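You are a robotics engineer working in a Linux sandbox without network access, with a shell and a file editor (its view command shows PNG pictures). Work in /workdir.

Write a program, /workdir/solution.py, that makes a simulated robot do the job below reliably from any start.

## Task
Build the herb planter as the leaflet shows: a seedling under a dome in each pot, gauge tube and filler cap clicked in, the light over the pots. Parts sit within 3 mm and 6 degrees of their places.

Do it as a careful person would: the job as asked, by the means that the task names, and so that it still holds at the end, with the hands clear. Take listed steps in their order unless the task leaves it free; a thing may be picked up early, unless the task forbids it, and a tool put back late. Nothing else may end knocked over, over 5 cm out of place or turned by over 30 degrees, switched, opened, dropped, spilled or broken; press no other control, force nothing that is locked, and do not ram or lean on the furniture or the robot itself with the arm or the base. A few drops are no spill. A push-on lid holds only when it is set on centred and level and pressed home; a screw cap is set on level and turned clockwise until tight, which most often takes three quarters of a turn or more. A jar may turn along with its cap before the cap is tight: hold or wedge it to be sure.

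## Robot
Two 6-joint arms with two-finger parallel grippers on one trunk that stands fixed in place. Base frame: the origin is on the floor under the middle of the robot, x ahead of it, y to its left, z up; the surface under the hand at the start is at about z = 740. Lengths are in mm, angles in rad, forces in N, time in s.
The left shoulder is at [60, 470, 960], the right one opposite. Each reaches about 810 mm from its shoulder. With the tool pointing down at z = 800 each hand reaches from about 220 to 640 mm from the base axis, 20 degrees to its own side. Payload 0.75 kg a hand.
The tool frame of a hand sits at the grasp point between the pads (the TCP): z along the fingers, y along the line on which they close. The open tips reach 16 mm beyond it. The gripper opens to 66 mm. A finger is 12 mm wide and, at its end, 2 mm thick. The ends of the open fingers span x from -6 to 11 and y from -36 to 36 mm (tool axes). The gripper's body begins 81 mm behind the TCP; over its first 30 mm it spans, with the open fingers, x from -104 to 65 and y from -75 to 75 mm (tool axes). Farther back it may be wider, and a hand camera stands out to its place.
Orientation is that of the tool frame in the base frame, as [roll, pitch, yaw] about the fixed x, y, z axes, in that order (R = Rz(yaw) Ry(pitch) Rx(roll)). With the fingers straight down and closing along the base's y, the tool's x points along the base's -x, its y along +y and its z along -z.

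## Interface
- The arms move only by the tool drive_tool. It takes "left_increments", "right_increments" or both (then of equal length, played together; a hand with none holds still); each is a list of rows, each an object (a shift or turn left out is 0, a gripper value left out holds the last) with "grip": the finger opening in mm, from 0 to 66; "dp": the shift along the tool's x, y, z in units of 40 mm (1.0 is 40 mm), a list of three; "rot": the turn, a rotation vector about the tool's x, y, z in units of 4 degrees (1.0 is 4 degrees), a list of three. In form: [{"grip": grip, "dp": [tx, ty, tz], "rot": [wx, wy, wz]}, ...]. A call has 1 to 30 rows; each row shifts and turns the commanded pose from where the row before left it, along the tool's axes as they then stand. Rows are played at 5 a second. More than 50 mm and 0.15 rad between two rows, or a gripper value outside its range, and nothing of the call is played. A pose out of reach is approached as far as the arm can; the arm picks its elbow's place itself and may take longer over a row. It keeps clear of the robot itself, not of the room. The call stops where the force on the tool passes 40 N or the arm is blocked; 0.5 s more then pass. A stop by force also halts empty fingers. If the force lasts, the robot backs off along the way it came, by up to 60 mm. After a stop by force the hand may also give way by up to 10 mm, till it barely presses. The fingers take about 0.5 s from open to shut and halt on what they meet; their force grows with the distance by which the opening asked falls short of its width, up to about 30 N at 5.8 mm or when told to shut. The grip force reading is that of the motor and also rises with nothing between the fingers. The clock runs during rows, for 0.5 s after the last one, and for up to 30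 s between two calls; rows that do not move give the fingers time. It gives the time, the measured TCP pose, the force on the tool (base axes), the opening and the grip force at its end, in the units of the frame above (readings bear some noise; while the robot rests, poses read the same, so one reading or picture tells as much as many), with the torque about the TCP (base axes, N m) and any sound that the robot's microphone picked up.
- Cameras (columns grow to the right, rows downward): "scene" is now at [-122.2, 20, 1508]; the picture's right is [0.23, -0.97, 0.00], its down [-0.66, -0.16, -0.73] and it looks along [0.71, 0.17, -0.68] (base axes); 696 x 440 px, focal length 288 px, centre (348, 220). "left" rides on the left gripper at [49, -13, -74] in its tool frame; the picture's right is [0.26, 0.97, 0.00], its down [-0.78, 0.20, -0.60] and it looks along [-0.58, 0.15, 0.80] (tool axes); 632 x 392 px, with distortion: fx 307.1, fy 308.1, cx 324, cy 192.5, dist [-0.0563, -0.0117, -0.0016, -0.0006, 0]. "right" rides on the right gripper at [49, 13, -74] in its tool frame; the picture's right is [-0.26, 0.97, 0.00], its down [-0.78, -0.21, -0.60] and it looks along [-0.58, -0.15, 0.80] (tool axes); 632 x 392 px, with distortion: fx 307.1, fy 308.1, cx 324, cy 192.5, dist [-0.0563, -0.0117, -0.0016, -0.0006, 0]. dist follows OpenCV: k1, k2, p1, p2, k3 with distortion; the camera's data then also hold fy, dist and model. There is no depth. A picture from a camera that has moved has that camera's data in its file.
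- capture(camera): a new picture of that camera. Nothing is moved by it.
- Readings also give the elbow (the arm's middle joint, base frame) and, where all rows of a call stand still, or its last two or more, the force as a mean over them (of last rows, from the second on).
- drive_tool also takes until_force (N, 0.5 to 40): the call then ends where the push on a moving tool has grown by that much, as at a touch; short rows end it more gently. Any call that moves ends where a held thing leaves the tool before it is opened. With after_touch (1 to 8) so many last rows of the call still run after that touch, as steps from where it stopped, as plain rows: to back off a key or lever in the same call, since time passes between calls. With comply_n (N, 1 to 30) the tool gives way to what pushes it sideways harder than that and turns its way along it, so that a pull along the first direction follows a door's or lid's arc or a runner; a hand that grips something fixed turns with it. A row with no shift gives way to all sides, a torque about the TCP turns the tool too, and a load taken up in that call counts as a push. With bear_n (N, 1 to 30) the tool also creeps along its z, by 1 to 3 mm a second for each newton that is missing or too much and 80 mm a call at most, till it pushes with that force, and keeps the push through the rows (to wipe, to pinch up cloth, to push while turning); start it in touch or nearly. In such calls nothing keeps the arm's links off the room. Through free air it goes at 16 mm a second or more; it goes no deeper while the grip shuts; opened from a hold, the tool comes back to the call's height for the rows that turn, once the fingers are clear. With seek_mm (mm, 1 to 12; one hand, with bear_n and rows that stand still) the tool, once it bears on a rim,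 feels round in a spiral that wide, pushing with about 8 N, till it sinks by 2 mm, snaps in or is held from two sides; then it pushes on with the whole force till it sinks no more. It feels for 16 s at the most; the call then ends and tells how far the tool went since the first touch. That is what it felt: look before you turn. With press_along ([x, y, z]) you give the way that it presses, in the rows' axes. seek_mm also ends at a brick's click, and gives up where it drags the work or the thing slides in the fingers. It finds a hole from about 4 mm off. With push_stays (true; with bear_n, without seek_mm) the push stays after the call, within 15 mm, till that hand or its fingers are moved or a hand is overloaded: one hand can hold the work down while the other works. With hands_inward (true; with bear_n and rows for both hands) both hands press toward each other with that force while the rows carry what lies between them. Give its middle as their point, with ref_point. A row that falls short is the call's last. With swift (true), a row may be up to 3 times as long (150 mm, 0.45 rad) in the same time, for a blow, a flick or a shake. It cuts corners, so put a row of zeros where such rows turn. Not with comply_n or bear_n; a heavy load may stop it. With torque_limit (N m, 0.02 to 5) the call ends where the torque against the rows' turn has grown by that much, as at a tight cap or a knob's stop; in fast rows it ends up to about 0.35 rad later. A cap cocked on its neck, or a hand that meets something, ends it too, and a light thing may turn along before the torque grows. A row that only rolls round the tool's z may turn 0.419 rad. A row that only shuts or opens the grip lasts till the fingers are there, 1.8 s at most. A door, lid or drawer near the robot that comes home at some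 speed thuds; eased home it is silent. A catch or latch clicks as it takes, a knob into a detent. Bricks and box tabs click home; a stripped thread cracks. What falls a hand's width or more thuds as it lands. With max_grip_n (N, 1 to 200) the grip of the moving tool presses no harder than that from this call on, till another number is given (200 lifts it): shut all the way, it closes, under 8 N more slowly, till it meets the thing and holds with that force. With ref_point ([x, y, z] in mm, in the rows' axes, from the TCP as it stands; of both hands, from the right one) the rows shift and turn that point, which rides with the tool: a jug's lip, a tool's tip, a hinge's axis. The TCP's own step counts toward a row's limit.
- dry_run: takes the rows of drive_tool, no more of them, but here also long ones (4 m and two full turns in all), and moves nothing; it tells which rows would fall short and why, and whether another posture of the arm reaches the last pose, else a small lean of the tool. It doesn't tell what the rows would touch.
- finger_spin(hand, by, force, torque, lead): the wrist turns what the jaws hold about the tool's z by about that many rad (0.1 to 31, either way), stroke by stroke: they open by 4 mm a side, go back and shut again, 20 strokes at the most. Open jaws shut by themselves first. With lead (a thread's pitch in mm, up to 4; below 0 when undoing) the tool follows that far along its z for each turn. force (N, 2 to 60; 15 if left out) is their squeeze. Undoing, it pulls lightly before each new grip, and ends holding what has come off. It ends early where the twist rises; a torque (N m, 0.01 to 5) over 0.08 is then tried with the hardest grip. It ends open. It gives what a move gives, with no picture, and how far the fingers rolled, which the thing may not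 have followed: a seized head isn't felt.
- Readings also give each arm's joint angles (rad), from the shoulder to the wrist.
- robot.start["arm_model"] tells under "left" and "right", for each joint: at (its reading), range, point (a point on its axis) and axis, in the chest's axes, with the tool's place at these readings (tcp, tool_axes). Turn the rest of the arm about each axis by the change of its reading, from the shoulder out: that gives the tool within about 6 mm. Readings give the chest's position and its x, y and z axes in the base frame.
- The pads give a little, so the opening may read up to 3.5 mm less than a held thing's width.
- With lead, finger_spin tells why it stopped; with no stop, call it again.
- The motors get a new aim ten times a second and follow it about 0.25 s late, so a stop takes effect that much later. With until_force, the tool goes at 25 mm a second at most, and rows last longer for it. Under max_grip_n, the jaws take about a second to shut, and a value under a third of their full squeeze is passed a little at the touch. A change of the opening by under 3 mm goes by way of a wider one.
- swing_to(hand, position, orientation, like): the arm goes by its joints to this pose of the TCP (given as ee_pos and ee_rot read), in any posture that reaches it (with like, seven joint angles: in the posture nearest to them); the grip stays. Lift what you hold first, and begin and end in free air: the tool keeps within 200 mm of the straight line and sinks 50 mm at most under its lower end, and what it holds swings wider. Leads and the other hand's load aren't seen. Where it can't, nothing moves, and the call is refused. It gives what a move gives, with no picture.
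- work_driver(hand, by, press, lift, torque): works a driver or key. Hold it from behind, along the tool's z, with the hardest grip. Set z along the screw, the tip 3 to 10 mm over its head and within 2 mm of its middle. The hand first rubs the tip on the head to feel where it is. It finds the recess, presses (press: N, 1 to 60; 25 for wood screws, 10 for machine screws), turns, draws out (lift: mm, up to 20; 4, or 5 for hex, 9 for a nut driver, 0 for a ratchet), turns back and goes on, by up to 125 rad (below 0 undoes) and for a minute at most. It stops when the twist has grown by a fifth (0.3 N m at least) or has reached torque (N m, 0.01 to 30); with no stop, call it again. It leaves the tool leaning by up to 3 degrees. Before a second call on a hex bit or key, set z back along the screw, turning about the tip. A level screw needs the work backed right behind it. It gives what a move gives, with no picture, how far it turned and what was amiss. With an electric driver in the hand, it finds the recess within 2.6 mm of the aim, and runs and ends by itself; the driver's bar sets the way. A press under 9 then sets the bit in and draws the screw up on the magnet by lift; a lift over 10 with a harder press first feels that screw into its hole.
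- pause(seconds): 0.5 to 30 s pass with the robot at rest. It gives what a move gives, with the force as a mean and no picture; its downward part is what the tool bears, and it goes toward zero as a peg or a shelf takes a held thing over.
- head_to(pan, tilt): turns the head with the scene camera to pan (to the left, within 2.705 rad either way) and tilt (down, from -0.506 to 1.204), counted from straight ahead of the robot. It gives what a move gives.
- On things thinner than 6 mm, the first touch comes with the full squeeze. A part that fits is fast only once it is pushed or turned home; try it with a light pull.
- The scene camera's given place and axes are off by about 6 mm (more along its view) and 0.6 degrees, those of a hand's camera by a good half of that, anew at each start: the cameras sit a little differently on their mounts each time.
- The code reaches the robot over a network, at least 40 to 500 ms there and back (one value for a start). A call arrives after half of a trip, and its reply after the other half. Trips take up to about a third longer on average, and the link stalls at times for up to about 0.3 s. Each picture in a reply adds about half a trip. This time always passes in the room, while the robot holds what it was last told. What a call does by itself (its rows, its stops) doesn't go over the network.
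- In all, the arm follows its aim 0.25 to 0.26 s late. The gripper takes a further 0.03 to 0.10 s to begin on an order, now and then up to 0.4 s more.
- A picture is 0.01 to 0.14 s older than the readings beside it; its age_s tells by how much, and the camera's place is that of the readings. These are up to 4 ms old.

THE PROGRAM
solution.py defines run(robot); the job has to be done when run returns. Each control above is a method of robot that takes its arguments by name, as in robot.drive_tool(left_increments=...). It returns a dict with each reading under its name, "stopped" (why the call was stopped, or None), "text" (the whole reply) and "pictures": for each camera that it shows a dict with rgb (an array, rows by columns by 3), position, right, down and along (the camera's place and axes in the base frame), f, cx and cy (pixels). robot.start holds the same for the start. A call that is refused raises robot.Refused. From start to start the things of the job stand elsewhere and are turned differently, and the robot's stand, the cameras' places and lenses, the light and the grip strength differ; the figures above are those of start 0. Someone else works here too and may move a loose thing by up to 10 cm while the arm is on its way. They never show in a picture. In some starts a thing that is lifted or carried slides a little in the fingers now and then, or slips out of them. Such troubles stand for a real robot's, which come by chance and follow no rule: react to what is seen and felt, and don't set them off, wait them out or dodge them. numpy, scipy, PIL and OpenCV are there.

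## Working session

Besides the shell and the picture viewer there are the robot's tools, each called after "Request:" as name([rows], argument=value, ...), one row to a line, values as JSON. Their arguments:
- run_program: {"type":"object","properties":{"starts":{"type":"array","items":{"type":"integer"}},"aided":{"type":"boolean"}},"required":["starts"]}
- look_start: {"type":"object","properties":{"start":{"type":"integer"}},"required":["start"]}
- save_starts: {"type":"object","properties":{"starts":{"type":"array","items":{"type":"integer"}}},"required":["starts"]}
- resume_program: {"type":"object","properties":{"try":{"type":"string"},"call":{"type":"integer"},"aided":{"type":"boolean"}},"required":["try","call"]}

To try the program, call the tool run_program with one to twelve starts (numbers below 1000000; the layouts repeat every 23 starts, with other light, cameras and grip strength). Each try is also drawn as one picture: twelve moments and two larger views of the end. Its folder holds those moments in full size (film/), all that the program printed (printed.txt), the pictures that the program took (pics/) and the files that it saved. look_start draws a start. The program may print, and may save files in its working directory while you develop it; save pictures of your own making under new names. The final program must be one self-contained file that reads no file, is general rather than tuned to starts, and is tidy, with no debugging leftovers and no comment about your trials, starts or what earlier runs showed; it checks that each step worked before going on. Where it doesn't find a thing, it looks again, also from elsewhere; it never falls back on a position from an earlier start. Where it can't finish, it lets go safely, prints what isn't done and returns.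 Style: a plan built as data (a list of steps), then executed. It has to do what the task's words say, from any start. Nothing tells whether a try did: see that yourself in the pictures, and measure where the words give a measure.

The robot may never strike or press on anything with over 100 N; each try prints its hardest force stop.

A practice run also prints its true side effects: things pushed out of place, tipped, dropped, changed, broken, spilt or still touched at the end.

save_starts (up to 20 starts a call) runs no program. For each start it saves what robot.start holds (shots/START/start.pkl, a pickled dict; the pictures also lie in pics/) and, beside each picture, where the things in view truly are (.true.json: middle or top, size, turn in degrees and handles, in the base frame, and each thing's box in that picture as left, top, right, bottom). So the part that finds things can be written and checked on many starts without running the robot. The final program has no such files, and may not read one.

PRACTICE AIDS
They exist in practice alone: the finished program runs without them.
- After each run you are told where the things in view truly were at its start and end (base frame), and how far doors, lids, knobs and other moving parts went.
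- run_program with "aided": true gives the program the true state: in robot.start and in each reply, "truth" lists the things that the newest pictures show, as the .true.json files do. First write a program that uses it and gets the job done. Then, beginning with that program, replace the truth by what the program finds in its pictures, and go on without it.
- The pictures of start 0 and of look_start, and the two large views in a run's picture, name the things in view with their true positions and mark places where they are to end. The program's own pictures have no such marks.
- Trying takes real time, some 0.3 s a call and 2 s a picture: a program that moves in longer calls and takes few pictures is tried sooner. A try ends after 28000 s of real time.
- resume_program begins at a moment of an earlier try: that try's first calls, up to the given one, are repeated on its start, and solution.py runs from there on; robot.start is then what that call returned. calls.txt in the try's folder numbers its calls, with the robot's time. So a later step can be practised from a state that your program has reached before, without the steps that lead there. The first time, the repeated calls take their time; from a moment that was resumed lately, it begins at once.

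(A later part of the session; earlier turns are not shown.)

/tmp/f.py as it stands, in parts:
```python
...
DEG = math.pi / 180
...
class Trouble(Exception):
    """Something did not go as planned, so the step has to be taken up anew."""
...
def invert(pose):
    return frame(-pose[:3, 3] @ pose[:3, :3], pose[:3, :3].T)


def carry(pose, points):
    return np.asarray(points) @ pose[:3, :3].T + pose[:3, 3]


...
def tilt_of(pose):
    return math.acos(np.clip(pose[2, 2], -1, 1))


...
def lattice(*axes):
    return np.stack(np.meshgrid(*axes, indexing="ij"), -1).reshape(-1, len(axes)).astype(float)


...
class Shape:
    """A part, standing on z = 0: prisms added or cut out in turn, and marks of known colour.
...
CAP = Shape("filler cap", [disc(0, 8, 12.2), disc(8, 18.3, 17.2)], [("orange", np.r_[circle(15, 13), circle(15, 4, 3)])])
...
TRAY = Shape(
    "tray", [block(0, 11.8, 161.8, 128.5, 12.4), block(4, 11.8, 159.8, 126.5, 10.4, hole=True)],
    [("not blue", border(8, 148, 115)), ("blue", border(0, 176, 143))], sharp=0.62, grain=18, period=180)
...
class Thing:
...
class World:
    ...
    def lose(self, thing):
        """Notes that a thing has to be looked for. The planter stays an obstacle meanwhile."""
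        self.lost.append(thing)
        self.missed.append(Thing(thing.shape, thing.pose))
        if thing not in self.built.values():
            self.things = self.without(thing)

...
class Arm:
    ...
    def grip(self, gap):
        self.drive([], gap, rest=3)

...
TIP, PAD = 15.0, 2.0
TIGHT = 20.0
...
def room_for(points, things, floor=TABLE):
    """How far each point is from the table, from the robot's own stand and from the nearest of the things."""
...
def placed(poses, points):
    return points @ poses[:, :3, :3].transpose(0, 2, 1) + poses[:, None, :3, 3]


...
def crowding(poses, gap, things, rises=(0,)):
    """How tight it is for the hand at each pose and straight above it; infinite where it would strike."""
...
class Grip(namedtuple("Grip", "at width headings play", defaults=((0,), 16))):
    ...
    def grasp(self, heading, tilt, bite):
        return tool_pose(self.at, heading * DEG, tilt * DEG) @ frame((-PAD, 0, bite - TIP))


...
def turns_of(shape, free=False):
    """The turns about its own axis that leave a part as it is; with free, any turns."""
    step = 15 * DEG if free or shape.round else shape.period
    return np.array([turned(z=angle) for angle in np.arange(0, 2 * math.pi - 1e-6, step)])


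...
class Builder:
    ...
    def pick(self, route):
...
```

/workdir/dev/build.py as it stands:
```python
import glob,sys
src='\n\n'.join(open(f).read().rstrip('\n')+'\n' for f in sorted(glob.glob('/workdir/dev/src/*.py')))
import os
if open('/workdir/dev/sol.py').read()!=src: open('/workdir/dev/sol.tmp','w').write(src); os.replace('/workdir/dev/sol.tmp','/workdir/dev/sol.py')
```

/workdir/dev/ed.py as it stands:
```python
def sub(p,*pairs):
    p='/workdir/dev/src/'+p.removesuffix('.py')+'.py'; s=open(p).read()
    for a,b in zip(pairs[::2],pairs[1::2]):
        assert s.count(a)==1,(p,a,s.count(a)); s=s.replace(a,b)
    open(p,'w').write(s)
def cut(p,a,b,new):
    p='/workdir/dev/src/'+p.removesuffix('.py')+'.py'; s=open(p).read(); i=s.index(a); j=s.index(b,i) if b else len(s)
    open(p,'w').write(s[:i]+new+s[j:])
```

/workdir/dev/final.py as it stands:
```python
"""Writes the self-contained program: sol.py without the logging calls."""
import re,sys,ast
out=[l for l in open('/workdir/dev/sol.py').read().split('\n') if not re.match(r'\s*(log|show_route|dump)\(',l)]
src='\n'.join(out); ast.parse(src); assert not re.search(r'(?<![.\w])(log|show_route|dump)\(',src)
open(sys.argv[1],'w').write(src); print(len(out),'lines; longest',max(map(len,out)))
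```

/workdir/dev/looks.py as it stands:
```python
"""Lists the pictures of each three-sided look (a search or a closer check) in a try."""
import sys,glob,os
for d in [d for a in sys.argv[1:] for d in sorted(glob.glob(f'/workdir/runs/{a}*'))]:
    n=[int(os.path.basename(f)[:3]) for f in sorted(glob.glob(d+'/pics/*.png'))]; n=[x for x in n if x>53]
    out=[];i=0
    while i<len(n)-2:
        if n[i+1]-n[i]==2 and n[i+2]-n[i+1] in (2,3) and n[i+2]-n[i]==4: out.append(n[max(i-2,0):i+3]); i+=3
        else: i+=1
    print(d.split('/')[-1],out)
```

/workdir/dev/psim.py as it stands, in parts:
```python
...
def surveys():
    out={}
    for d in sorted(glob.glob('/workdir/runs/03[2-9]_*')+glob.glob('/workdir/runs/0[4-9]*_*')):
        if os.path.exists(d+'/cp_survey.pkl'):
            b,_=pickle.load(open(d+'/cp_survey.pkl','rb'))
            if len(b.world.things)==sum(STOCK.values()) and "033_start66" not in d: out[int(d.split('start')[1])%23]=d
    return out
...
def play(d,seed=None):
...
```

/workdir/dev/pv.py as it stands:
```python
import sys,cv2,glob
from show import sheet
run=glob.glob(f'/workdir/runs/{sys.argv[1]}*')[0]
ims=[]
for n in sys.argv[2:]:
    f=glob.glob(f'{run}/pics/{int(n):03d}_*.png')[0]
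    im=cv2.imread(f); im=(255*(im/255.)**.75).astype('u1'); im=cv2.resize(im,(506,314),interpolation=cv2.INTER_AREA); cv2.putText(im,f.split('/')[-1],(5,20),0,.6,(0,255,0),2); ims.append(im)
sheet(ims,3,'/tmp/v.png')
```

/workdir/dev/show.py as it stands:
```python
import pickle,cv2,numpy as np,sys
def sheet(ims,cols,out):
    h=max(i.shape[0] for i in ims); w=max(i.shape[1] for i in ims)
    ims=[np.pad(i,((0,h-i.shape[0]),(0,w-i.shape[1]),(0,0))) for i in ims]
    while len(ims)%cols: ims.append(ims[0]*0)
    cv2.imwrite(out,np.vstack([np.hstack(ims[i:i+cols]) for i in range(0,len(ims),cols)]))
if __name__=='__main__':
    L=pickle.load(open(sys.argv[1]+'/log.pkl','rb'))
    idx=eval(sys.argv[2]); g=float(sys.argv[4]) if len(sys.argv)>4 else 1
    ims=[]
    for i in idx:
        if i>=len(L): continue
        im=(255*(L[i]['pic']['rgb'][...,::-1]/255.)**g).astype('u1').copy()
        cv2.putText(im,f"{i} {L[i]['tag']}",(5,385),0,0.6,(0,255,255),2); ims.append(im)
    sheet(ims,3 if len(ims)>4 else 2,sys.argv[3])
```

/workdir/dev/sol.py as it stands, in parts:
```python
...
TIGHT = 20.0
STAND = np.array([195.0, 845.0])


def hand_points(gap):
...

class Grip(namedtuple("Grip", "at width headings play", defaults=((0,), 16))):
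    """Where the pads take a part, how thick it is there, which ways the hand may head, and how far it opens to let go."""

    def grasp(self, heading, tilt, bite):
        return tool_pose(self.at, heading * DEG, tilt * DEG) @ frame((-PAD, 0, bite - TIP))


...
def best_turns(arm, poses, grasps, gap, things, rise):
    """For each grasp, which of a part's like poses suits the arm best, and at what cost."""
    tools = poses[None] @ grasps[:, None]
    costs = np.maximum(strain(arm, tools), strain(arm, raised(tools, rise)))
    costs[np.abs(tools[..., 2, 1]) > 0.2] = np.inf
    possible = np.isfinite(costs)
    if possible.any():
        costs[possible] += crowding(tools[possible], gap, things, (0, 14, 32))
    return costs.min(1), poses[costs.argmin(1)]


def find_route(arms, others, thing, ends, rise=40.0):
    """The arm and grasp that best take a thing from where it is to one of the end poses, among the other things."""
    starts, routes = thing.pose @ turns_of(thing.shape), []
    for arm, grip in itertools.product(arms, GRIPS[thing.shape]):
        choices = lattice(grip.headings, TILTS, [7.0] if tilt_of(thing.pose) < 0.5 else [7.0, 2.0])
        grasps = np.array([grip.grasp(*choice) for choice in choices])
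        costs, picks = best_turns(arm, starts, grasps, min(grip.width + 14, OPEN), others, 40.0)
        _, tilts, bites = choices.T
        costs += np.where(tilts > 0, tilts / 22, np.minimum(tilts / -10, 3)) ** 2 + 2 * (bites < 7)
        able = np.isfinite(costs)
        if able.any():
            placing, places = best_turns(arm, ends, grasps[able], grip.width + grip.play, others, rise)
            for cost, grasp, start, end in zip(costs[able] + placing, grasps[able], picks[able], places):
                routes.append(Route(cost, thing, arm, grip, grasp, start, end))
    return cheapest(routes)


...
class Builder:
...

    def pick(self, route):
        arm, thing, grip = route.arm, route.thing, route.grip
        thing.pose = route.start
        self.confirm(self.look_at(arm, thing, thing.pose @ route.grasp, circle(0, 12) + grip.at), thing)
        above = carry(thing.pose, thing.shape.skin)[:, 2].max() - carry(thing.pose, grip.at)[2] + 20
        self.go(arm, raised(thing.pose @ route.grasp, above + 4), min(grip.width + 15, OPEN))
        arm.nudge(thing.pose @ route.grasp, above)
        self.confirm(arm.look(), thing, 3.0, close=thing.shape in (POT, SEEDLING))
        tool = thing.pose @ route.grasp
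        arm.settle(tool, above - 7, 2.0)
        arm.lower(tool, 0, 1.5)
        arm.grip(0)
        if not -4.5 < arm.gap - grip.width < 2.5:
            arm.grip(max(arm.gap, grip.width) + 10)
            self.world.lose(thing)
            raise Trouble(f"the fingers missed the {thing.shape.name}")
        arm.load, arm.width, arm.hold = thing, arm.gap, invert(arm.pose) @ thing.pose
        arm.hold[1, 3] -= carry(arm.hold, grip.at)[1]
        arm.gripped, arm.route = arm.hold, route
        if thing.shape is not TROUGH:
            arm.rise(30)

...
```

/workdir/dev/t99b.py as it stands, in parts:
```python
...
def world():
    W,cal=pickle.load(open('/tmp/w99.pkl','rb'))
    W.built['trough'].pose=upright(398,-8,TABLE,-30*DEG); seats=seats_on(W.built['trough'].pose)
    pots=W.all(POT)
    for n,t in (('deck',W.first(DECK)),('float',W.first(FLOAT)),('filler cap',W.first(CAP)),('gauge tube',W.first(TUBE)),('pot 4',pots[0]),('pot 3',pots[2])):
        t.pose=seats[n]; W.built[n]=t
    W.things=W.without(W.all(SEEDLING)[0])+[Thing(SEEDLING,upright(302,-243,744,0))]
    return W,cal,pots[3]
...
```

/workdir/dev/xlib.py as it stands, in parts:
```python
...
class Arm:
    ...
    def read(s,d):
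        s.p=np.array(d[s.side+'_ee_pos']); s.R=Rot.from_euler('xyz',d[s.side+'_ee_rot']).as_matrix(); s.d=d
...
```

View /tmp/v.png

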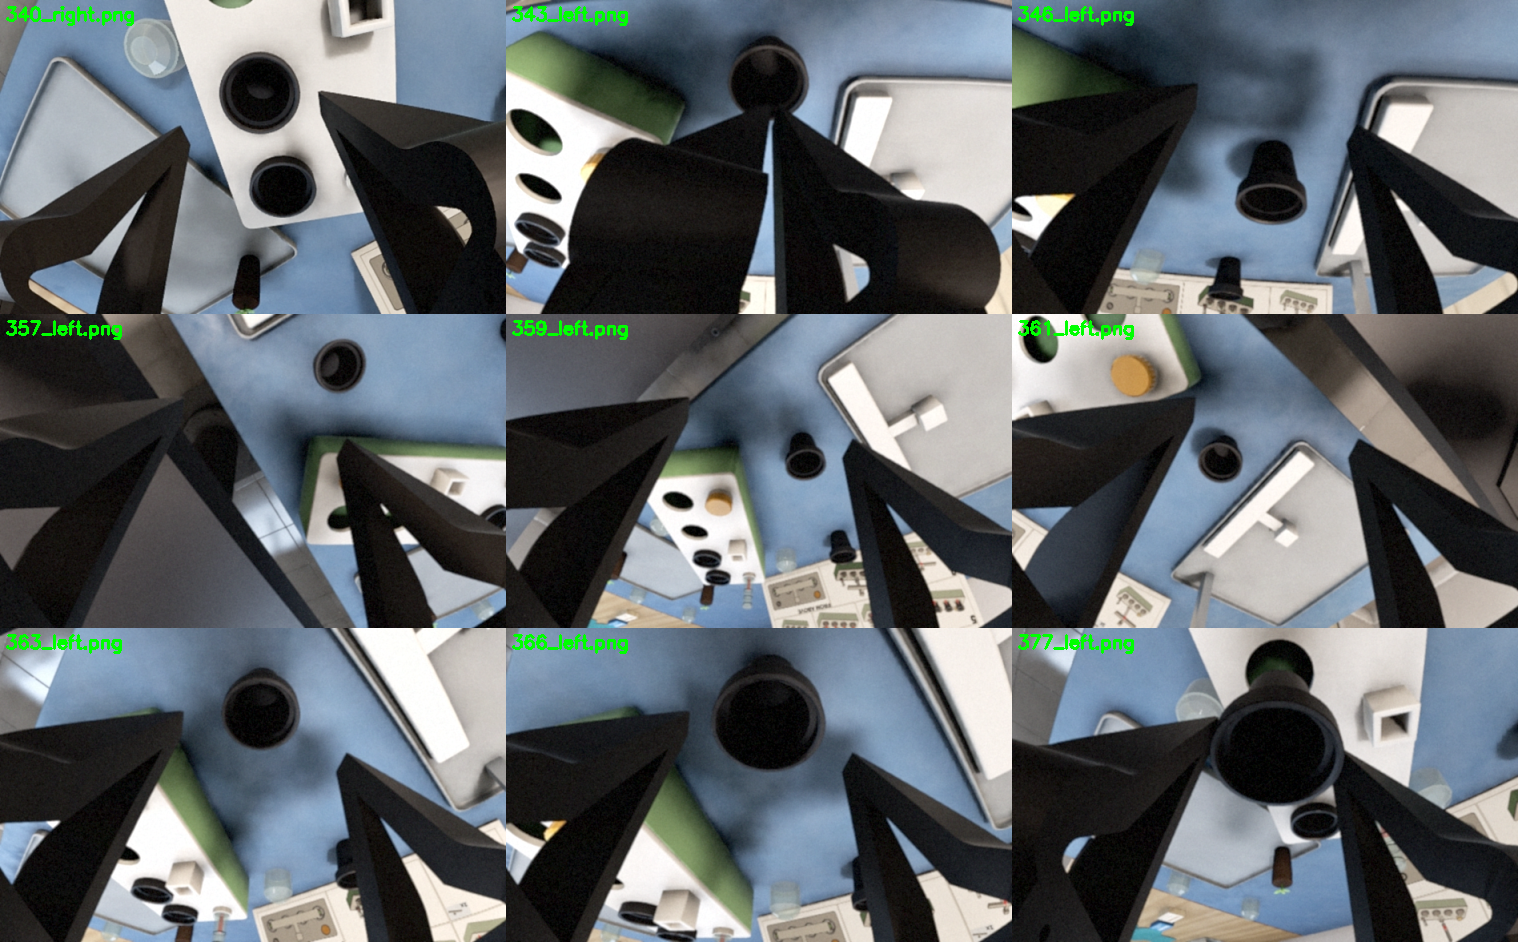

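```bash
cd /workdir/dev; cp -r src src_old12; python - <<'E'
from ed import sub
sub('80_planning',
'''STAND = np.array([195.0, 845.0])
''','''STAND = np.array([195.0, 845.0])
RIM = Shape("rim", [TRAY.prisms[0], TRAY.prisms[1]._replace(z0=-20)], ())
''',
'''class Grip(namedtuple(''','''def snagging(poses, gap, things):
    """The cost of fingertips that may catch a tray's rim as they shut, and so spin the tray."""
    sweep = gap / 2 + np.arange(-8, 3, 2)
    tips = placed(poses, lattice((-5, 2.5, 10), np.r_[sweep, -sweep], [TIP]))
    rims = [Thing(RIM, thing.pose) for thing in things if thing.shape is TRAY]
    return TIGHT / 2 * (room_for(tips, rims, -np.inf).min(1) < 3)


class Grip(namedtuple(''',
'''crowding(tools[possible], gap, things, (0, 14, 32))
''','''crowding(tools[possible], gap, things, (0, 14, 32)) + snagging(tools[possible], gap, things)
''',
'''    starts, routes = thing.pose @ turns_of(thing.shape), []
''','''    starts, routes = thing.pose @ turns_of(thing.shape), []
    low = thing.shape is CAP or tilt_of(thing.pose) > 0.5
''',
'''[7.0] if tilt_of(thing.pose) < 0.5 else [7.0, 2.0])''','''[7.0, 2.0] if low else [7.0])''')
sub('90_build',
'''    def pick(self, route):
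''','''    def pick(self, route):
        """Grips and lifts a thing. The fingers shut fully only once they are on it, lest they pinch something else."""
''',
'''        arm.grip(0)
        if not -4.5 < arm.gap - grip.width < 2.5:
            arm.grip(max(arm.gap, grip.width) + 10)
            self.world.lose(thing)
            raise Trouble(f"the fingers missed the {thing.shape.name}")
''','''        for gap in (grip.width - 7, 0) if grip.width > 10 else (0,):
            arm.grip(gap)
            if not -4.5 < arm.gap - grip.width < 2.5:
                arm.grip(max(arm.gap, grip.width) + 10)
                self.world.lose(thing)
                raise Trouble(f"the fingers missed the {thing.shape.name}")
''')
E
python build.py
cat > t118b.py <<'E'
import os; os.environ['OMP_NUM_THREADS']=os.environ['OPENBLAS_NUM_THREADS']='1'
import psim; from psim import *
S=surveys(); fm=psim.find_move
def find_move(arms,w,*a):
    r=fm(arms,w,*a)
    if r:
        sn=snagging((r.start@r.grasp)[None],r.grip.width+14,w.things)[0]
        bite=TIP-carry(invert(r.grasp),r.grip.at)[2]
        if sn or bite<6 or r.thing.shape is CAP: print('    ',r.thing.shape.name,'final',r.final,'tilt %.0f bite %.0f snag %.0f cost %.1f'%(math.acos(-r.grasp[2,2])/DEG,bite,sn,r.cost))
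    return r
psim.find_move=find_move
for k in map(int,sys.argv[1:]):
    o=play(S[k]); print(k,'n',len(o),' '.join(f'{n}:{s}{t}/{c}' for n,s,t,c in o if c>7 or '>' in n),flush=True)
E
(timeout 280 python t118b.py 3 19 14 16 9 > /tmp/a.txt 2>&1 &); timeout 280 python t118b.py 8 20 13 1 10 > /tmp/b.txt 2>&1; sleep 10; cat /tmp/a.txt /tmp/b.txt
```

```text
     filler cap final False tilt 0 bite 2 snag 0 cost 7.8
     filler cap final True tilt 24 bite 7 snag 0 cost 2.3
3 n 20 trough>:r0/0.4 cap>:r0/7.8
     filler cap final True tilt 39 bite 2 snag 0 cost 8.3
     gauge tube final True tilt 53 bite 2 snag 0 cost 9.3
19 n 23 cap>:r0/0.0 dome>:l16/2.2 trough>:l0/0.2 pot>:r0/0.0 trough>:l0/0.2 cap:r39/8.3 tube:r53/9.3
     filler cap final True tilt 8 bite 7 snag 0 cost 1.0
14 n 21 seedling>:r0/0.0 seedling>:r16/0.7 trough>:l0/0.0
     filler cap final True tilt 8 bite 7 snag 0 cost 0.5
16 n 21 trough>:l0/0.0 float>:r0/4.2 tube>:r0/4.1
     filler cap final True tilt 45 bite 7 snag 0 cost 7.3
9 n 22 pot>:l0/0.0 pot>:r0/0.0 seedling>:r0/0.1 trough>:l0/0.0 cap:r45/7.3
     filler cap final True tilt 45 bite 7 snag 0 cost 8.1
8 n 21 dome>:r0/0.0 pot>:l0/0.0 trough>:l0/0.0 cap:r45/8.1 dome:l45/7.9
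     filler cap final True tilt 8 bite 7 snag 0 cost 0.9
20 n 19 trough>:l0/0.0
     filler cap final True tilt 39 bite 2 snag 0 cost 9.3
13 n 21 pot>:l0/0.0 seedling>:r0/0.0 trough>:l0/0.1 cap:r39/9.3
     filler cap final True tilt 39 bite 7 snag 0 cost 8.4
1 n 21 pot>:l0/0.0 seedling>:r8/0.1 trough>:l8/0.2 cap:r39/8.4 seedling:r53/11.0 seedling:r56/11.7
     filler cap final True tilt 39 bite 7 snag 0 cost 5.4
10 n 21 pot>:r0/0.0 dome>:l0/0.0 trough>:r8/0.6
```

```bash
cd /workdir/dev; python - <<'E'
from ed import sub
sub('80_planning',
'''    starts, routes = thing.pose @ turns_of(thing.shape), []
    low = thing.shape is CAP or tilt_of(thing.pose) > 0.5
''','''    starts, lying, routes = thing.pose @ turns_of(thing.shape), tilt_of(thing.pose) > 0.5, []
''',
'''[7.0, 2.0] if low else [7.0])''','''[7.0, 2.0] if lying or thing.shape is CAP else [7.0])''',
''' ** 2 + 2 * (bites < 7)''',''' ** 2 + (2 if lying else 7) * (bites < 7)''',
'''    return TIGHT / 2 * (room_for''','''    return 0.75 * TIGHT * (room_for''')
E
python build.py; (timeout 200 python t118b.py 3 19 > /tmp/a.txt 2>&1 &); timeout 200 python t118b.py 13 8 > /tmp/b.txt 2>&1; sleep 8; cat /tmp/a.txt /tmp/b.txt
```

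```text
     filler cap final False tilt 0 bite 2 snag 0 cost 12.8
     filler cap final True tilt 24 bite 7 snag 0 cost 2.3
3 n 20 trough>:r0/0.4 cap>:r0/12.8
     filler cap final False tilt 16 bite 7 snag 0 cost 12.6
     filler cap final True tilt 39 bite 7 snag 0 cost 5.8
13 n 22 pot>:l0/0.0 seedling>:r0/0.0 trough>:l0/0.1 cap>:r16/12.6
     filler cap final True tilt 45 bite 7 snag 0 cost 8.1
8 n 21 dome>:r0/0.0 pot>:l0/0.0 trough>:l0/0.0 cap:r45/8.1 dome:l45/7.9
```

```bash
cd /workdir/dev; sleep 15; cat /tmp/a.txt; pgrep -fa t118b; python final.py /tmp/f.py; python unused.py; cp /tmp/f.py /workdir/solution.py; cp /tmp/f.py final_042.py; diff final_040.py final_042.py
```

```text
     filler cap final False tilt 0 bite 2 snag 0 cost 12.8
     filler cap final True tilt 24 bite 7 snag 0 cost 2.3
3 n 20 trough>:r0/0.4 cap>:r0/12.8
     filler cap final False tilt 0 bite 7 snag 0 cost 9.3
     filler cap final True tilt 39 bite 7 snag 0 cost 6.2
     gauge tube final True tilt 53 bite 2 snag 0 cost 9.3
19 n 24 cap>:r0/0.0 dome>:l16/2.2 trough>:l0/0.2 pot>:r0/0.0 trough>:l0/0.2 cap>:r0/9.3 tube:r53/9.3
2180 lines; longest 130
unused arg edges _eye
1418a1419
> RIM = Shape("rim", [TRAY.prisms[0], TRAY.prisms[1]._replace(z0=-20)], ())
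1474a1476,1483
> def snagging(poses, gap, things):
>     """The cost of fingertips that may catch a tray's rim as they shut, and so spin the tray."""
>     sweep = gap / 2 + np.arange(-8, 3, 2)
>     tips = placed(poses, lattice((-5, 2.5, 10), np.r_[sweep, -sweep], [TIP]))
>     rims = [Thing(RIM, thing.pose) for thing in things if thing.shape is TRAY]
>     return 0.75 * TIGHT * (room_for(tips, rims, -np.inf).min(1) < 3)
> 
> 
1511c1520
<         costs[possible] += crowding(tools[possible], gap, things, (0, 14, 32))
---
>         costs[possible] += crowding(tools[possible], gap, things, (0, 14, 32)) + snagging(tools[possible], gap, things)
1517c1526
<     starts, routes = thing.pose @ turns_of(thing.shape), []
---
>     starts, lying, routes = thing.pose @ turns_of(thing.shape), tilt_of(thing.pose) > 0.5, []
1519c1528
<         choices = lattice(grip.headings, TILTS, [7.0] if tilt_of(thing.pose) < 0.5 else [7.0, 2.0])
---
>         choices = lattice(grip.headings, TILTS, [7.0, 2.0] if lying or thing.shape is CAP else [7.0])
1523c1532
<         costs += np.where(tilts > 0, tilts / 22, np.minimum(tilts / -10, 3)) ** 2 + 2 * (bites < 7)
---
>         costs += np.where(tilts > 0, tilts / 22, np.minimum(tilts / -10, 3)) ** 2 + (2 if lying else 7) * (bites < 7)
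1865a1875
>         """Grips and lifts a thing. The fingers shut fully only once they are on it, lest they pinch something else."""
1876,1880c1886,1891
<         arm.grip(0)
<         if not -4.5 < arm.gap - grip.width < 2.5:
<             arm.grip(max(arm.gap, grip.width) + 10)
<             self.world.lose(thing)
<             raise Trouble(f"the fingers missed the {thing.shape.name}")
---
>         for gap in (grip.width - 7, 0) if grip.width > 10 else (0,):
>             arm.grip(gap)
>             if not -4.5 < arm.gap - grip.width < 2.5:
>                 arm.grip(max(arm.gap, grip.width) + 10)
>                 self.world.lose(thing)
>                 raise Trouble(f"the fingers missed the {thing.shape.name}")
```

Request:
run_program(starts=[121,122,123,124,125,128,134,141,146,164])

```text
start 121: the program ran to its end; ended at 1335 s after 614 calls; force stops 0; side effects: none; picture: runs/042_start121/film.png
truly, at the start (base frame, mm): planter trough middle [512.0, 18.0, 770.0], turned -90.0 degrees; planter deck middle [483.0, 443.0, 763.0], turned -179.0 degrees; seedling pot middle [530.0, -516.0, 766.0], turned -1.0 degrees; basil seedling middle [329.0, -368.0, 780.0], turned 122.0 degrees; seedling dome middle [736.0, -266.0, 761.0], turned -4.0 degrees; seedling pot middle [381.0, -138.0, 766.0], turned -99.0 degrees; basil seedling middle [567.0, -240.0, 780.0], turned 99.0 degrees; seedling dome middle [620.0, -102.0, 761.0], turned 2.0 degrees; seedling pot middle [476.0, -191.0, 770.0], turned -171.0 degrees; basil seedling middle [617.0, -1.0, 776.0], turned 28.0 degrees; seedling dome middle [575.0, -308.0, 765.0], turned 61.0 degrees; seedling pot middle [339.0, -24.0, 766.0], turned -51.0 degrees; basil seedling middle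 [376.0, -499.0, 776.0], turned 6.0 degrees; seedling dome middle [463.0, -459.0, 761.0], turned -19.0 degrees; level float middle [553.0, -386.0, 788.0], turned -89.0 degrees; light post middle [610.0, 312.0, 809.0], turned -89.0 degrees
truly, at the end (base frame, mm): planter trough middle [411.0, 20.0, 770.0], turned -59.0 degrees; planter deck middle [411.0, 20.0, 812.0], turned -60.0 degrees; seedling pot middle [410.0, -22.0, 789.0], turned 37.0 degrees; basil seedling middle [411.0, -21.0, 802.0], turned -155.0 degrees; seedling dome middle [447.0, -84.0, 829.0], turned 72.0 degrees; seedling pot middle [446.0, -84.0, 789.0], turned -113.0 degrees; basil seedling middle [337.0, 102.0, 802.0], turned 157.0 degrees; seedling dome middle [411.0, -22.0, 829.0], turned -30.0 degrees; seedling pot middle [374.0, 40.0, 789.0], turned -123.0 degrees; basil seedling middle [447.0, -83.0, 802.0], turned 47.0 degrees; seedling dome middle [337.0, 102.0, 829.0], turned 134.0 degrees; seedling pot middle [337.0, 102.0, 789.0], turned -51.0 degrees; basil seedling middle [373.0, 41.0, 802.0], turned 137.0 degrees; seedling dome middle [374.0, 40.0, 829.0], turned 102.0 degrees; level float middle [501.0, -57.0, 790.0], turned -42.0 degrees; light post middle [444.0, 39.0, 870.0], turned -150.0 degrees
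The planter is built.

start 122: the program ran to its end; ended at 4162 s after 1537 calls; force stops 0; side effects: none; picture: runs/042_start122/film.png
truly, at the start (base frame, mm): planter trough middle [416.0, 96.0, 770.0], turned -34.0 degrees; planter deck middle [477.0, 456.0, 763.0], turned 174.0 degrees; seedling pot middle [305.0, -94.0, 766.0], turned 111.0 degrees; basil seedling middle [354.0, -179.0, 780.0], turned -97.0 degrees; seedling dome middle [463.0, -320.0, 765.0], turned -154.0 degrees; seedling pot middle [530.0, -284.0, 770.0], turned -91.0 degrees; basil seedling middle [452.0, -510.0, 776.0], turned 120.0 degrees; seedling dome middle [516.0, -462.0, 761.0], turned 83.0 degrees; seedling pot middle [475.0, -196.0, 770.0], turned -90.0 degrees; basil seedling middle [450.0, -75.0, 776.0], turned 83.0 degrees; seedling dome middle [700.0, -301.0, 761.0], turned -70.0 degrees; seedling pot middle [556.0, -138.0, 766.0], turned -134.0 degrees; basil seedling middle [393.0, -274.0, 780.0], turned 30.0 degrees; seedling dome middle [663.0, -460.0, 761.0], turned -152.0 degrees; level float middle [515.0, -390.0, 788.0], turned -90.0 degrees; light post middle [588.0, 312.0, 809.0], turned -96.0 degrees
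truly, at the end (base frame, mm): planter trough middle [397.0, -20.0, 770.0], turned -31.0 degrees; planter deck middle [397.0, -20.0, 812.0], turned -31.0 degrees; seedling pot middle [478.0, -94.0, 789.0], turned 125.0 degrees; basil seedling middle [354.0, -21.0, 802.0], turned -96.0 degrees; seedling dome middle [416.0, -57.0, 829.0], turned -126.0 degrees; seedling pot middle [548.0, -218.0, 770.0], turned -90.0 degrees; basil seedling middle [417.0, -58.0, 802.0], turned 149.0 degrees; seedling dome middle [478.0, -94.0, 829.0], turned 130.0 degrees; seedling pot middle [416.0, -57.0, 789.0], turned -81.0 degrees; basil seedling middle [295.0, 17.0, 782.0], turned 79.0 degrees; seedling dome middle [700.0, -301.0, 761.0], turned -70.0 degrees; seedling pot middle [355.0, -21.0, 789.0], turned -114.0 degrees; basil seedling middle [478.0, -93.0, 802.0], turned 61.0 degrees; seedling dome middle [293.0, 17.0, 801.0], turned -143.0 degrees; light post middle [588.0, 312.0, 809.0], turned -96.0 degrees; grow light middle [422.0, 327.0, 757.0], turned -6.0 degrees
Trying again, since the pot is not where it was.
Trying again, since the dome 1 is not in its seat.
Trying again, since the dome 1 is not in its seat.
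Trying again, since the dome is not where it was.
Trying again, since the dome is not where it was.
Trying again, since the fingers missed the dome.
Trying again, since the dome is not where it was.
Trying again, since the dome is not where it was.
Trying again, since the dome is not where it was.
Trying again, since the dome is not where it was.
Trying again, since the dome is not where it was.
Trying again, since the dome is not where it was.
Trying again, since the dome is not where it was.
Not done: dome 1, dome 2, post, lamp

start 123: the program ran to its end; ended at 1510 s after 697 calls; force stops 0; side effects: none; picture: runs/042_start123/film.png
truly, at the start (base frame, mm): planter trough middle [497.0, 89.0, 770.0], turned -93.0 degrees; planter deck middle [467.0, 490.0, 763.0], turned 177.0 degrees; seedling pot middle [714.0, -275.0, 766.0], turned -84.0 degrees; basil seedling middle [543.0, -278.0, 780.0], turned -116.0 degrees; seedling dome middle [440.0, -241.0, 765.0], turned -162.0 degrees; seedling pot middle [328.0, -439.0, 766.0], turned -142.0 degrees; basil seedling middle [721.0, -341.0, 776.0], turned -90.0 degrees; seedling dome middle [416.0, -423.0, 761.0], turned -150.0 degrees; seedling pot middle [501.0, -394.0, 766.0], turned 145.0 degrees; basil seedling middle [576.0, -471.0, 776.0], turned 108.0 degrees; seedling dome middle [347.0, -11.0, 761.0], turned -114.0 degrees; seedling pot middle [353.0, 86.0, 766.0], turned -133.0 degrees; basil seedling middle [449.0, -172.0, 780.0], turned -103.0 degrees; seedling dome middle [636.0, 20.0, 761.0], turned 20.0 degrees; level float middle [565.0, -340.0, 788.0], turned -90.0 degrees; light post middle [585.0, 350.0, 809.0], turned -93.0 degrees
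truly, at the end (base frame, mm): planter trough middle [352.0, 68.0, 770.0], turned -89.0 degrees; planter deck middle [352.0, 69.0, 812.0], turned -90.0 degrees; seedling pot middle [332.0, -39.0, 789.0], turned -85.0 degrees; basil seedling middle [332.0, -39.0, 802.0], turned -86.0 degrees; seedling dome middle [330.0, 177.0, 829.0], turned 171.0 degrees; seedling pot middle [331.0, 33.0, 789.0], turned -157.0 degrees; basil seedling middle [331.0, 178.0, 802.0], turned -62.0 degrees; seedling dome middle [331.0, 34.0, 829.0], turned -147.0 degrees; seedling pot middle [330.0, 104.0, 789.0], turned 149.0 degrees; basil seedling middle [329.0, 103.0, 802.0], turned -155.0 degrees; seedling dome middle [330.0, 104.0, 829.0], turned -160.0 degrees; seedling pot middle [330.0, 177.0, 789.0], turned -138.0 degrees; basil seedling middle [331.0, 33.0, 802.0], turned -71.0 degrees; seedling dome middle [332.0, -40.0, 829.0], turned 49.0 degrees; level float middle [391.0, -44.0, 790.0], turned -89.0 degrees; light post middle [391.0, 70.0, 870.0], turned -180.0 degrees
Trying again, since the pot is not where it was.
The planter is built.

start 124: the program ran to its end; ended at 1437 s after 697 calls; force stops 0; side effects: none; picture: runs/042_start124/film.png
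truly, at the start (base frame, mm): planter trough middle [492.0, 88.0, 770.0], turned -94.0 degrees; planter deck middle [502.0, 515.0, 765.0], turned 26.0 degrees; seedling pot middle [344.0, -81.0, 766.0], turned 78.0 degrees; basil seedling middle [338.0, -304.0, 780.0], turned 158.0 degrees; seedling dome middle [424.0, -451.0, 761.0], turned 78.0 degrees; seedling pot middle [759.0, -321.0, 766.0], turned 99.0 degrees; basil seedling middle [612.0, -87.0, 776.0], turned 167.0 degrees; seedling dome middle [475.0, -195.0, 765.0], turned -81.0 degrees; seedling pot middle [335.0, 152.0, 766.0], turned 13.0 degrees; basil seedling middle [359.0, -9.0, 776.0], turned 147.0 degrees; seedling dome middle [541.0, -284.0, 765.0], turned -68.0 degrees; seedling pot middle [519.0, -412.0, 766.0], turned 86.0 degrees; basil seedling middle [574.0, -183.0, 780.0], turned -139.0 degrees; seedling dome middle [297.0, -199.0, 761.0], turned 177.0 degrees; level float middle [565.0, -340.0, 788.0], turned -90.0 degrees; light post middle [599.0, 336.0, 809.0], turned -85.0 degrees
truly, at the end (base frame, mm): planter trough middle [344.0, 62.0, 770.0], turned -91.0 degrees; planter deck middle [344.0, 62.0, 812.0], turned -91.0 degrees; seedling pot middle [321.0, 26.0, 789.0], turned 96.0 degrees; basil seedling middle [319.0, -47.0, 802.0], turned -174.0 degrees; seedling dome middle [322.0, 27.0, 829.0], turned 78.0 degrees; seedling pot middle [319.0, -46.0, 789.0], turned 94.0 degrees; basil seedling middle [323.0, 171.0, 802.0], turned -129.0 degrees; seedling dome middle [323.0, 99.0, 829.0], turned -97.0 degrees; seedling pot middle [324.0, 170.0, 789.0], turned 14.0 degrees; basil seedling middle [322.0, 27.0, 802.0], turned 116.0 degrees; seedling dome middle [324.0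, 171.0, 829.0], turned -68.0 degrees; seedling pot middle [323.0, 99.0, 789.0], turned 114.0 degrees; basil seedling middle [323.0, 100.0, 802.0], turned -98.0 degrees; seedling dome middle [319.0, -46.0, 829.0], turned -164.0 degrees; level float middle [380.0, -51.0, 790.0], turned -1.0 degrees; light post middle [382.0, 61.0, 870.0], turned 179.0 degrees
The planter is built.

start 125: the program ran to its end; ended at 1453 s after 714 calls; force stops 0; side effects: none; picture: runs/042_start125/film.png
truly, at the start (base frame, mm): planter trough middle [502.0, -29.0, 770.0], turned -87.0 degrees; planter deck middle [486.0, 434.0, 765.0], turned -180.0 degrees; seedling pot middle [328.0, -531.0, 766.0], turned -173.0 degrees; basil seedling middle [562.0, -506.0, 776.0], turned -175.0 degrees; seedling dome middle [334.0, 20.0, 761.0], turned 173.0 degrees; seedling pot middle [375.0, -247.0, 770.0], turned -54.0 degrees; basil seedling middle [611.0, -385.0, 780.0], turned 126.0 degrees; seedling dome middle [445.0, -321.0, 765.0], turned -90.0 degrees; seedling pot middle [631.0, -157.0, 766.0], turned -107.0 degrees; basil seedling middle [515.0, -436.0, 780.0], turned -24.0 degrees; seedling dome middle [502.0, -326.0, 765.0], turned 5.0 degrees; seedling pot middle [365.0, -150.0, 766.0], turned 119.0 degrees; basil seedling middle [402.0, -520.0, 776.0], turned 119.0 degrees; seedling dome middle [551.0, -240.0, 765.0], turned 18.0 degrees; level float middle [565.0, -440.0, 788.0], turned -90.0 degrees; light post middle [651.0, 258.0, 809.0], turned -90.0 degrees
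truly, at the end (base frame, mm): planter trough middle [347.0, -38.0, 770.0], turned -90.0 degrees; planter deck middle [347.0, -38.0, 812.0], turned -90.0 degrees; seedling pot middle [324.0, -2.0, 789.0], turned -141.0 degrees; basil seedling middle [324.0, -147.0, 802.0], turned -143.0 degrees; seedling dome middle [324.0, 71.0, 829.0], turned -167.0 degrees; seedling pot middle [325.0, 71.0, 789.0], turned -68.0 degrees; basil seedling middle [324.0, 71.0, 802.0], turned -176.0 degrees; seedling dome middle [325.0, -2.0, 829.0], turned -63.0 degrees; seedling pot middle [325.0, -147.0, 789.0], turned -122.0 degrees; basil seedling middle [324.0, -2.0, 802.0], turned 9.0 degrees; seedling dome middle [324.0, -75.0, 829.0], turned 36.0 degrees; seedling pot middle [324.0, -74.0, 789.0], turned 129.0 degrees; basil seedling middle [325.0, -74.0, 802.0], turned 151.0 degrees; seedling dome middle [325.0, -147.0, 829.0], turned 50.0 degrees; light post middle [385.0, -38.0, 870.0], turned 180.0 degrees; grow light middle [352.0, -38.0, 925.0], turned -90.0 degrees
Trying again, since the trough is not where it was.
Trying again, since the deck is not in its seat.
The planter is built.

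start 128: the program ran to its end; ended at 1416 s after 694 calls; force stops 0; side effects: none; picture: runs/042_start128/film.png
truly, at the start (base frame, mm): planter trough middle [501.0, 79.0, 770.0], turned -90.0 degrees; planter deck middle [598.0, 471.0, 765.0], turned 179.0 degrees; seedling pot middle [407.0, -158.0, 770.0], turned -98.0 degrees; basil seedling middle [343.0, -243.0, 780.0], turned -157.0 degrees; seedling dome middle [380.0, -411.0, 761.0], turned -103.0 degrees; seedling pot middle [560.0, -218.0, 770.0], turned -83.0 degrees; basil seedling middle [516.0, -296.0, 780.0], turned 77.0 degrees; seedling dome middle [633.0, -414.0, 761.0], turned -64.0 degrees; seedling pot middle [378.0, 55.0, 766.0], turned -155.0 degrees; basil seedling middle [325.0, -54.0, 776.0], turned 177.0 degrees; seedling dome middle [711.0, -195.0, 761.0], turned -128.0 degrees; seedling pot middle [507.0, -143.0, 770.0], turned -152.0 degrees; basil seedling middle [726.0, -348.0, 776.0], turned 28.0 degrees; seedling dome middle [608.0, 11.0, 761.0], turned -98.0 degrees; level float middle [565.0, -340.0, 788.0], turned -90.0 degrees; light post middle [609.0, 314.0, 809.0], turned -94.0 degrees
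truly, at the end (base frame, mm): planter trough middle [349.0, 60.0, 770.0], turned -89.0 degrees; planter deck middle [349.0, 60.0, 812.0], turned -89.0 degrees; seedling pot middle [330.0, -49.0, 789.0], turned -87.0 degrees; basil seedling middle [330.0, -48.0, 802.0], turned -145.0 degrees; seedling dome middle [326.0, 96.0, 829.0], turned 16.0 degrees; seedling pot middle [328.0, 23.0, 789.0], turned -37.0 degrees; basil seedling middle [326.0, 97.0, 802.0], turned 159.0 degrees; seedling dome middle [325.0, 168.0, 829.0], turned 35.0 degrees; seedling pot middle [325.0, 168.0, 789.0], turned -145.0 degrees; basil seedling middle [328.0, 24.0, 802.0], turned -162.0 degrees; seedling dome middle [328.0, 23.0, 829.0], turned -139.0 degrees; seedling pot middle [326.0, 96.0, 789.0], turned -120.0 degrees; basil seedling middle [326.0, 168.0, 802.0], turned 98.0 degrees; seedling dome middle [330.0, -49.0, 829.0], turned -57.0 degrees; level float middle [389.0, -52.0, 790.0], turned -72.0 degrees; light post middle [388.0, 61.0, 870.0], turned -179.0 degrees
The planter is built.

start 134: the program ran to its end; ended at 1742 s after 756 calls; force stops 0; side effects: none; picture: runs/042_start134/film.png
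truly, at the start (base frame, mm): planter trough middle [473.0, 176.0, 770.0], turned 179.0 degrees; planter deck middle [493.0, 460.0, 763.0], turned 177.0 degrees; seedling pot middle [334.0, -80.0, 766.0], turned 15.0 degrees; basil seedling middle [545.0, -44.0, 776.0], turned -71.0 degrees; seedling dome middle [394.0, -408.0, 761.0], turned 44.0 degrees; seedling pot middle [461.0, -194.0, 770.0], turned 131.0 degrees; basil seedling middle [586.0, -219.0, 780.0], turned -17.0 degrees; seedling dome middle [522.0, 55.0, 761.0], turned -155.0 degrees; seedling pot middle [514.0, -284.0, 770.0], turned -39.0 degrees; basil seedling middle [585.0, 60.0, 776.0], turned -173.0 degrees; seedling dome middle [468.0, -353.0, 765.0], turned -170.0 degrees; seedling pot middle [742.0, -271.0, 766.0], turned 67.0 degrees; basil seedling middle [623.0, -70.0, 776.0], turned 173.0 degrees; seedling dome middle [477.0, -30.0, 761.0], turned -32.0 degrees; level float middle [559.0, -351.0, 788.0], turned -91.0 degrees; light post middle [612.0, 321.0, 809.0], turned -93.0 degrees
truly, at the end (base frame, mm): planter trough middle [350.0, 54.0, 770.0], turned -91.0 degrees; planter deck middle [349.0, 54.0, 812.0], turned -91.0 degrees; seedling pot middle [327.0, 19.0, 789.0], turned 26.0 degrees; basil seedling middle [326.0, 18.0, 802.0], turned -70.0 degrees; seedling dome middle [327.0, 19.0, 829.0], turned 163.0 degrees; seedling pot middle [328.0, 162.0, 789.0], turned -144.0 degrees; basil seedling middle [328.0, 91.0, 802.0], turned 36.0 degrees; seedling dome middle [327.0, 163.0, 829.0], turned 171.0 degrees; seedling pot middle [328.0, 90.0, 789.0], turned 21.0 degrees; basil seedling middle [327.0, 163.0, 802.0], turned 137.0 degrees; seedling dome middle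 [327.0, 90.0, 829.0], turned -66.0 degrees; seedling pot middle [326.0, -54.0, 789.0], turned 68.0 degrees; basil seedling middle [327.0, -54.0, 802.0], turned 148.0 degrees; seedling dome middle [326.0, -55.0, 829.0], turned 29.0 degrees; level float middle [387.0, -58.0, 790.0], turned -74.0 degrees; light post middle [388.0, 54.0, 870.0], turned 179.0 degrees
The planter is built.

start 141: the program ran to its end; ended at 1600 s after 777 calls; force stops 0; side effects: none; picture: runs/042_start141/film.png
truly, at the start (base frame, mm): planter trough middle [457.0, -35.0, 770.0], turned -93.0 degrees; planter deck middle [535.0, 431.0, 763.0], turned 169.0 degrees; seedling pot middle [322.0, -76.0, 766.0], turned -122.0 degrees; basil seedling middle [525.0, -317.0, 780.0], turned 35.0 degrees; seedling dome middle [331.0, -157.0, 761.0], turned 134.0 degrees; seedling pot middle [519.0, -245.0, 770.0], turned 177.0 degrees; basil seedling middle [618.0, -555.0, 776.0], turned 73.0 degrees; seedling dome middle [600.0, -236.0, 765.0], turned 145.0 degrees; seedling pot middle [617.0, -123.0, 766.0], turned 28.0 degrees; basil seedling middle [476.0, -374.0, 780.0], turned -90.0 degrees; seedling dome middle [728.0, -397.0, 761.0], turned -113.0 degrees; seedling pot middle [411.0, -245.0, 770.0], turned 68.0 degrees; basil seedling middle [447.0, -510.0, 776.0], turned -95.0 degrees; seedling dome middle [680.0, -295.0, 761.0], turned 125.0 degrees; level float middle [565.0, -440.0, 788.0], turned -90.0 degrees; light post middle [634.0, 278.0, 809.0], turned -101.0 degrees
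truly, at the end (base frame, mm): planter trough middle [447.0, 2.0, 770.0], turned -30.0 degrees; planter deck middle [447.0, 2.0, 812.0], turned -30.0 degrees; seedling pot middle [467.0, -35.0, 789.0], turned -108.0 degrees; basil seedling middle [466.0, -36.0, 802.0], turned 44.0 degrees; seedling dome middle [467.0, -35.0, 829.0], turned -179.0 degrees; seedling pot middle [530.0, -70.0, 789.0], turned -156.0 degrees; basil seedling middle [529.0, -71.0, 802.0], turned 161.0 degrees; seedling dome middle [529.0, -70.0, 829.0], turned -164.0 degrees; seedling pot middle [342.0, 36.0, 789.0], turned 54.0 degrees; basil seedling middle [406.0, 2.0, 802.0], turned -18.0 degrees; seedling dome middle [342.0, 37.0, 829.0], turned -97.0 degrees; seedling pot middle [405.0, 1.0, 789.0], turned 111.0 degrees; basil seedling middle [342.0, 36.0, 802.0], turned 5.0 degrees; seedling dome middle [405.0, 2.0, 829.0], turned 156.0 degrees; light post middle [466.0, 35.0, 870.0], turned -120.0 degrees; grow light middle [449.0, 6.0, 925.0], turned -30.0 degrees
Trying again, since the float does not go into its seat.
The planter is built.

start 146: the program ran to its end; ended at 1469 s after 663 calls; force stops 0; side effects: none; picture: runs/042_start146/film.png
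truly, at the start (base frame, mm): planter trough middle [497.0, 89.0, 770.0], turned -93.0 degrees; planter deck middle [467.0, 490.0, 763.0], turned 177.0 degrees; seedling pot middle [714.0, -275.0, 766.0], turned -84.0 degrees; basil seedling middle [543.0, -278.0, 780.0], turned -116.0 degrees; seedling dome middle [440.0, -241.0, 765.0], turned -162.0 degrees; seedling pot middle [328.0, -439.0, 766.0], turned -142.0 degrees; basil seedling middle [721.0, -341.0, 776.0], turned -90.0 degrees; seedling dome middle [416.0, -423.0, 761.0], turned -150.0 degrees; seedling pot middle [501.0, -394.0, 766.0], turned 145.0 degrees; basil seedling middle [576.0, -470.0, 776.0], turned 108.0 degrees; seedling dome middle [347.0, -11.0, 761.0], turned -114.0 degrees; seedling pot middle [353.0, 86.0, 766.0], turned -133.0 degrees; basil seedling middle [449.0, -172.0, 780.0], turned -103.0 degrees; seedling dome middle [636.0, 20.0, 761.0], turned 20.0 degrees; level float middle [565.0, -340.0, 788.0], turned -90.0 degrees; light post middle [585.0, 350.0, 809.0], turned -93.0 degrees
truly, at the end (base frame, mm): planter trough middle [346.0, 63.0, 770.0], turned -90.0 degrees; planter deck middle [346.0, 63.0, 812.0], turned -90.0 degrees; seedling pot middle [324.0, -46.0, 789.0], turned -87.0 degrees; basil seedling middle [324.0, 99.0, 802.0], turned -47.0 degrees; seedling dome middle [323.0, 171.0, 829.0], turned -172.0 degrees; seedling pot middle [323.0, 26.0, 789.0], turned -155.0 degrees; basil seedling middle [322.0, 171.0, 802.0], turned -45.0 degrees; seedling dome middle [324.0, 27.0, 829.0], turned -150.0 degrees; seedling pot middle [324.0, 99.0, 789.0], turned 145.0 degrees; basil seedling middle [324.0, -45.0, 802.0], turned 149.0 degrees; seedling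 dome middle [324.0, 99.0, 829.0], turned 150.0 degrees; seedling pot middle [323.0, 171.0, 789.0], turned -134.0 degrees; basil seedling middle [324.0, 27.0, 802.0], turned -66.0 degrees; seedling dome middle [324.0, -46.0, 829.0], turned 54.0 degrees; level float middle [384.0, -49.0, 790.0], turned -57.0 degrees; light post middle [384.0, 63.0, 870.0], turned -180.0 degrees
The planter is built.

start 164: the program ran to its end; ended at 1623 s after 700 calls; force stops 0; side effects: none; picture: runs/042_start164/film.png
truly, at the start (base frame, mm): planter trough middle [457.0, -35.0, 770.0], turned -93.0 degrees; planter deck middle [535.0, 431.0, 763.0], turned 169.0 degrees; seedling pot middle [322.0, -76.0, 766.0], turned -122.0 degrees; basil seedling middle [525.0, -317.0, 780.0], turned 35.0 degrees; seedling dome middle [331.0, -157.0, 761.0], turned 134.0 degrees; seedling pot middle [519.0, -245.0, 770.0], turned 177.0 degrees; basil seedling middle [618.0, -555.0, 776.0], turned 73.0 degrees; seedling dome middle [600.0, -236.0, 765.0], turned 145.0 degrees; seedling pot middle [617.0, -123.0, 766.0], turned 28.0 degrees; basil seedling middle [476.0, -374.0, 780.0], turned -90.0 degrees; seedling dome middle [728.0, -397.0, 761.0], turned -113.0 degrees; seedling pot middle [411.0, -245.0, 770.0], turned 68.0 degrees; basil seedling middle [447.0, -510.0, 776.0], turned -95.0 degrees; seedling dome middle [680.0, -295.0, 761.0], turned 125.0 degrees; level float middle [565.0, -440.0, 788.0], turned -90.0 degrees; light post middle [634.0, 278.0, 809.0], turned -101.0 degrees
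truly, at the end (base frame, mm): planter trough middle [438.0, -24.0, 770.0], turned -32.0 degrees; planter deck middle [438.0, -23.0, 812.0], turned -33.0 degrees; seedling pot middle [457.0, -61.0, 789.0], turned -111.0 degrees; basil seedling middle [457.0, -60.0, 802.0], turned 80.0 degrees; seedling dome middle [457.0, -61.0, 829.0], turned 166.0 degrees; seedling pot middle [516.0, -101.0, 789.0], turned -143.0 degrees; basil seedling middle [517.0, -100.0, 802.0], turned 113.0 degrees; seedling dome middle [517.0, -100.0, 829.0], turned 174.0 degrees; seedling pot middle [336.0, 17.0, 789.0], turned -1.0 degrees; basil seedling middle [396.0, -22.0, 802.0], turned -33.0 degrees; seedling dome middle [336.0, 17.0, 829.0], turned -88.0 degrees; seedling pot middle [396.0, -22.0, 789.0], turned 107.0 degrees; basil seedling middle [336.0, 17.0, 802.0], turned -9.0 degrees; seedling dome middle [395.0, -22.0, 829.0], turned 153.0 degrees; light post middle [459.0, 9.0, 870.0], turned -123.0 degrees; grow light middle [440.0, -19.0, 925.0], turned -33.0 degrees
The planter is built.
```

```bash
cd /workdir/dev; python looks.py 042_start122 | cut -c1-330; for d in ../runs/03[2-9]_* ../runs/04[02]_*; do echo "$(tail -1 $d/calls.txt | cut -d' ' -f2) $(basename $d) $(tail -1 $d/printed.txt | cut -c1-50)"; done | sort -rn | head -12
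N=$(python looks.py 042_start122 | python -c "import sys;L=eval(sys.stdin.read().split(' ',1)[1]);print(*L[0])"); python pv.py 042_start122 $N $(ls ../runs/042_start122/pics | grep png | cut -c1-3 | awk -v l=${N##* } '$1+0>l' | head -1)
```

```text
042_start122 [[300, 303, 308, 310, 312], [592, 609, 612, 614, 616], [631, 634, 651, 653, 655], [655, 657, 660, 662, 664], [662, 664, 666, 668, 670], [668, 670, 673, 675, 677], [675, 677, 681, 683, 685], [683, 685, 688, 690, 692], [690, 692, 695, 697, 699], [697, 699, 703, 705, 707], [705, 707, 710, 712, 714], [714, 717, 721, 723
4162.0 042_start122 Not done: dome 1, dome 2, post, lamp
2780.3 035_start88 undone ['float', 'filler cap', 'gauge tube', 'pot 
2088.8 033_start61 undone ['gauge tube', 'pot 2', 'pot 3', 'pot 4', '
1965.8 039_start111 undone [] cpu 309
1826.5 037_start111 The planter is built.
1795.7 035_start91 undone [] cpu 162
1753.3 033_start48 undone [] cpu 209
1742.3 042_start134 The planter is built.
1704.3 032_start13 undone [] cpu 196
1702.6 032_start6 undone [] cpu 197
1671.7 035_start84 undone [] cpu 191
1649.5 032_start11 undone [] cpu 223tail: cannot open '../runs/036_start88/calls.txt' for reading: No such file or directory
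tail: cannot open '../runs/036_start88/printed.txt' for reading: No such file or directory
```

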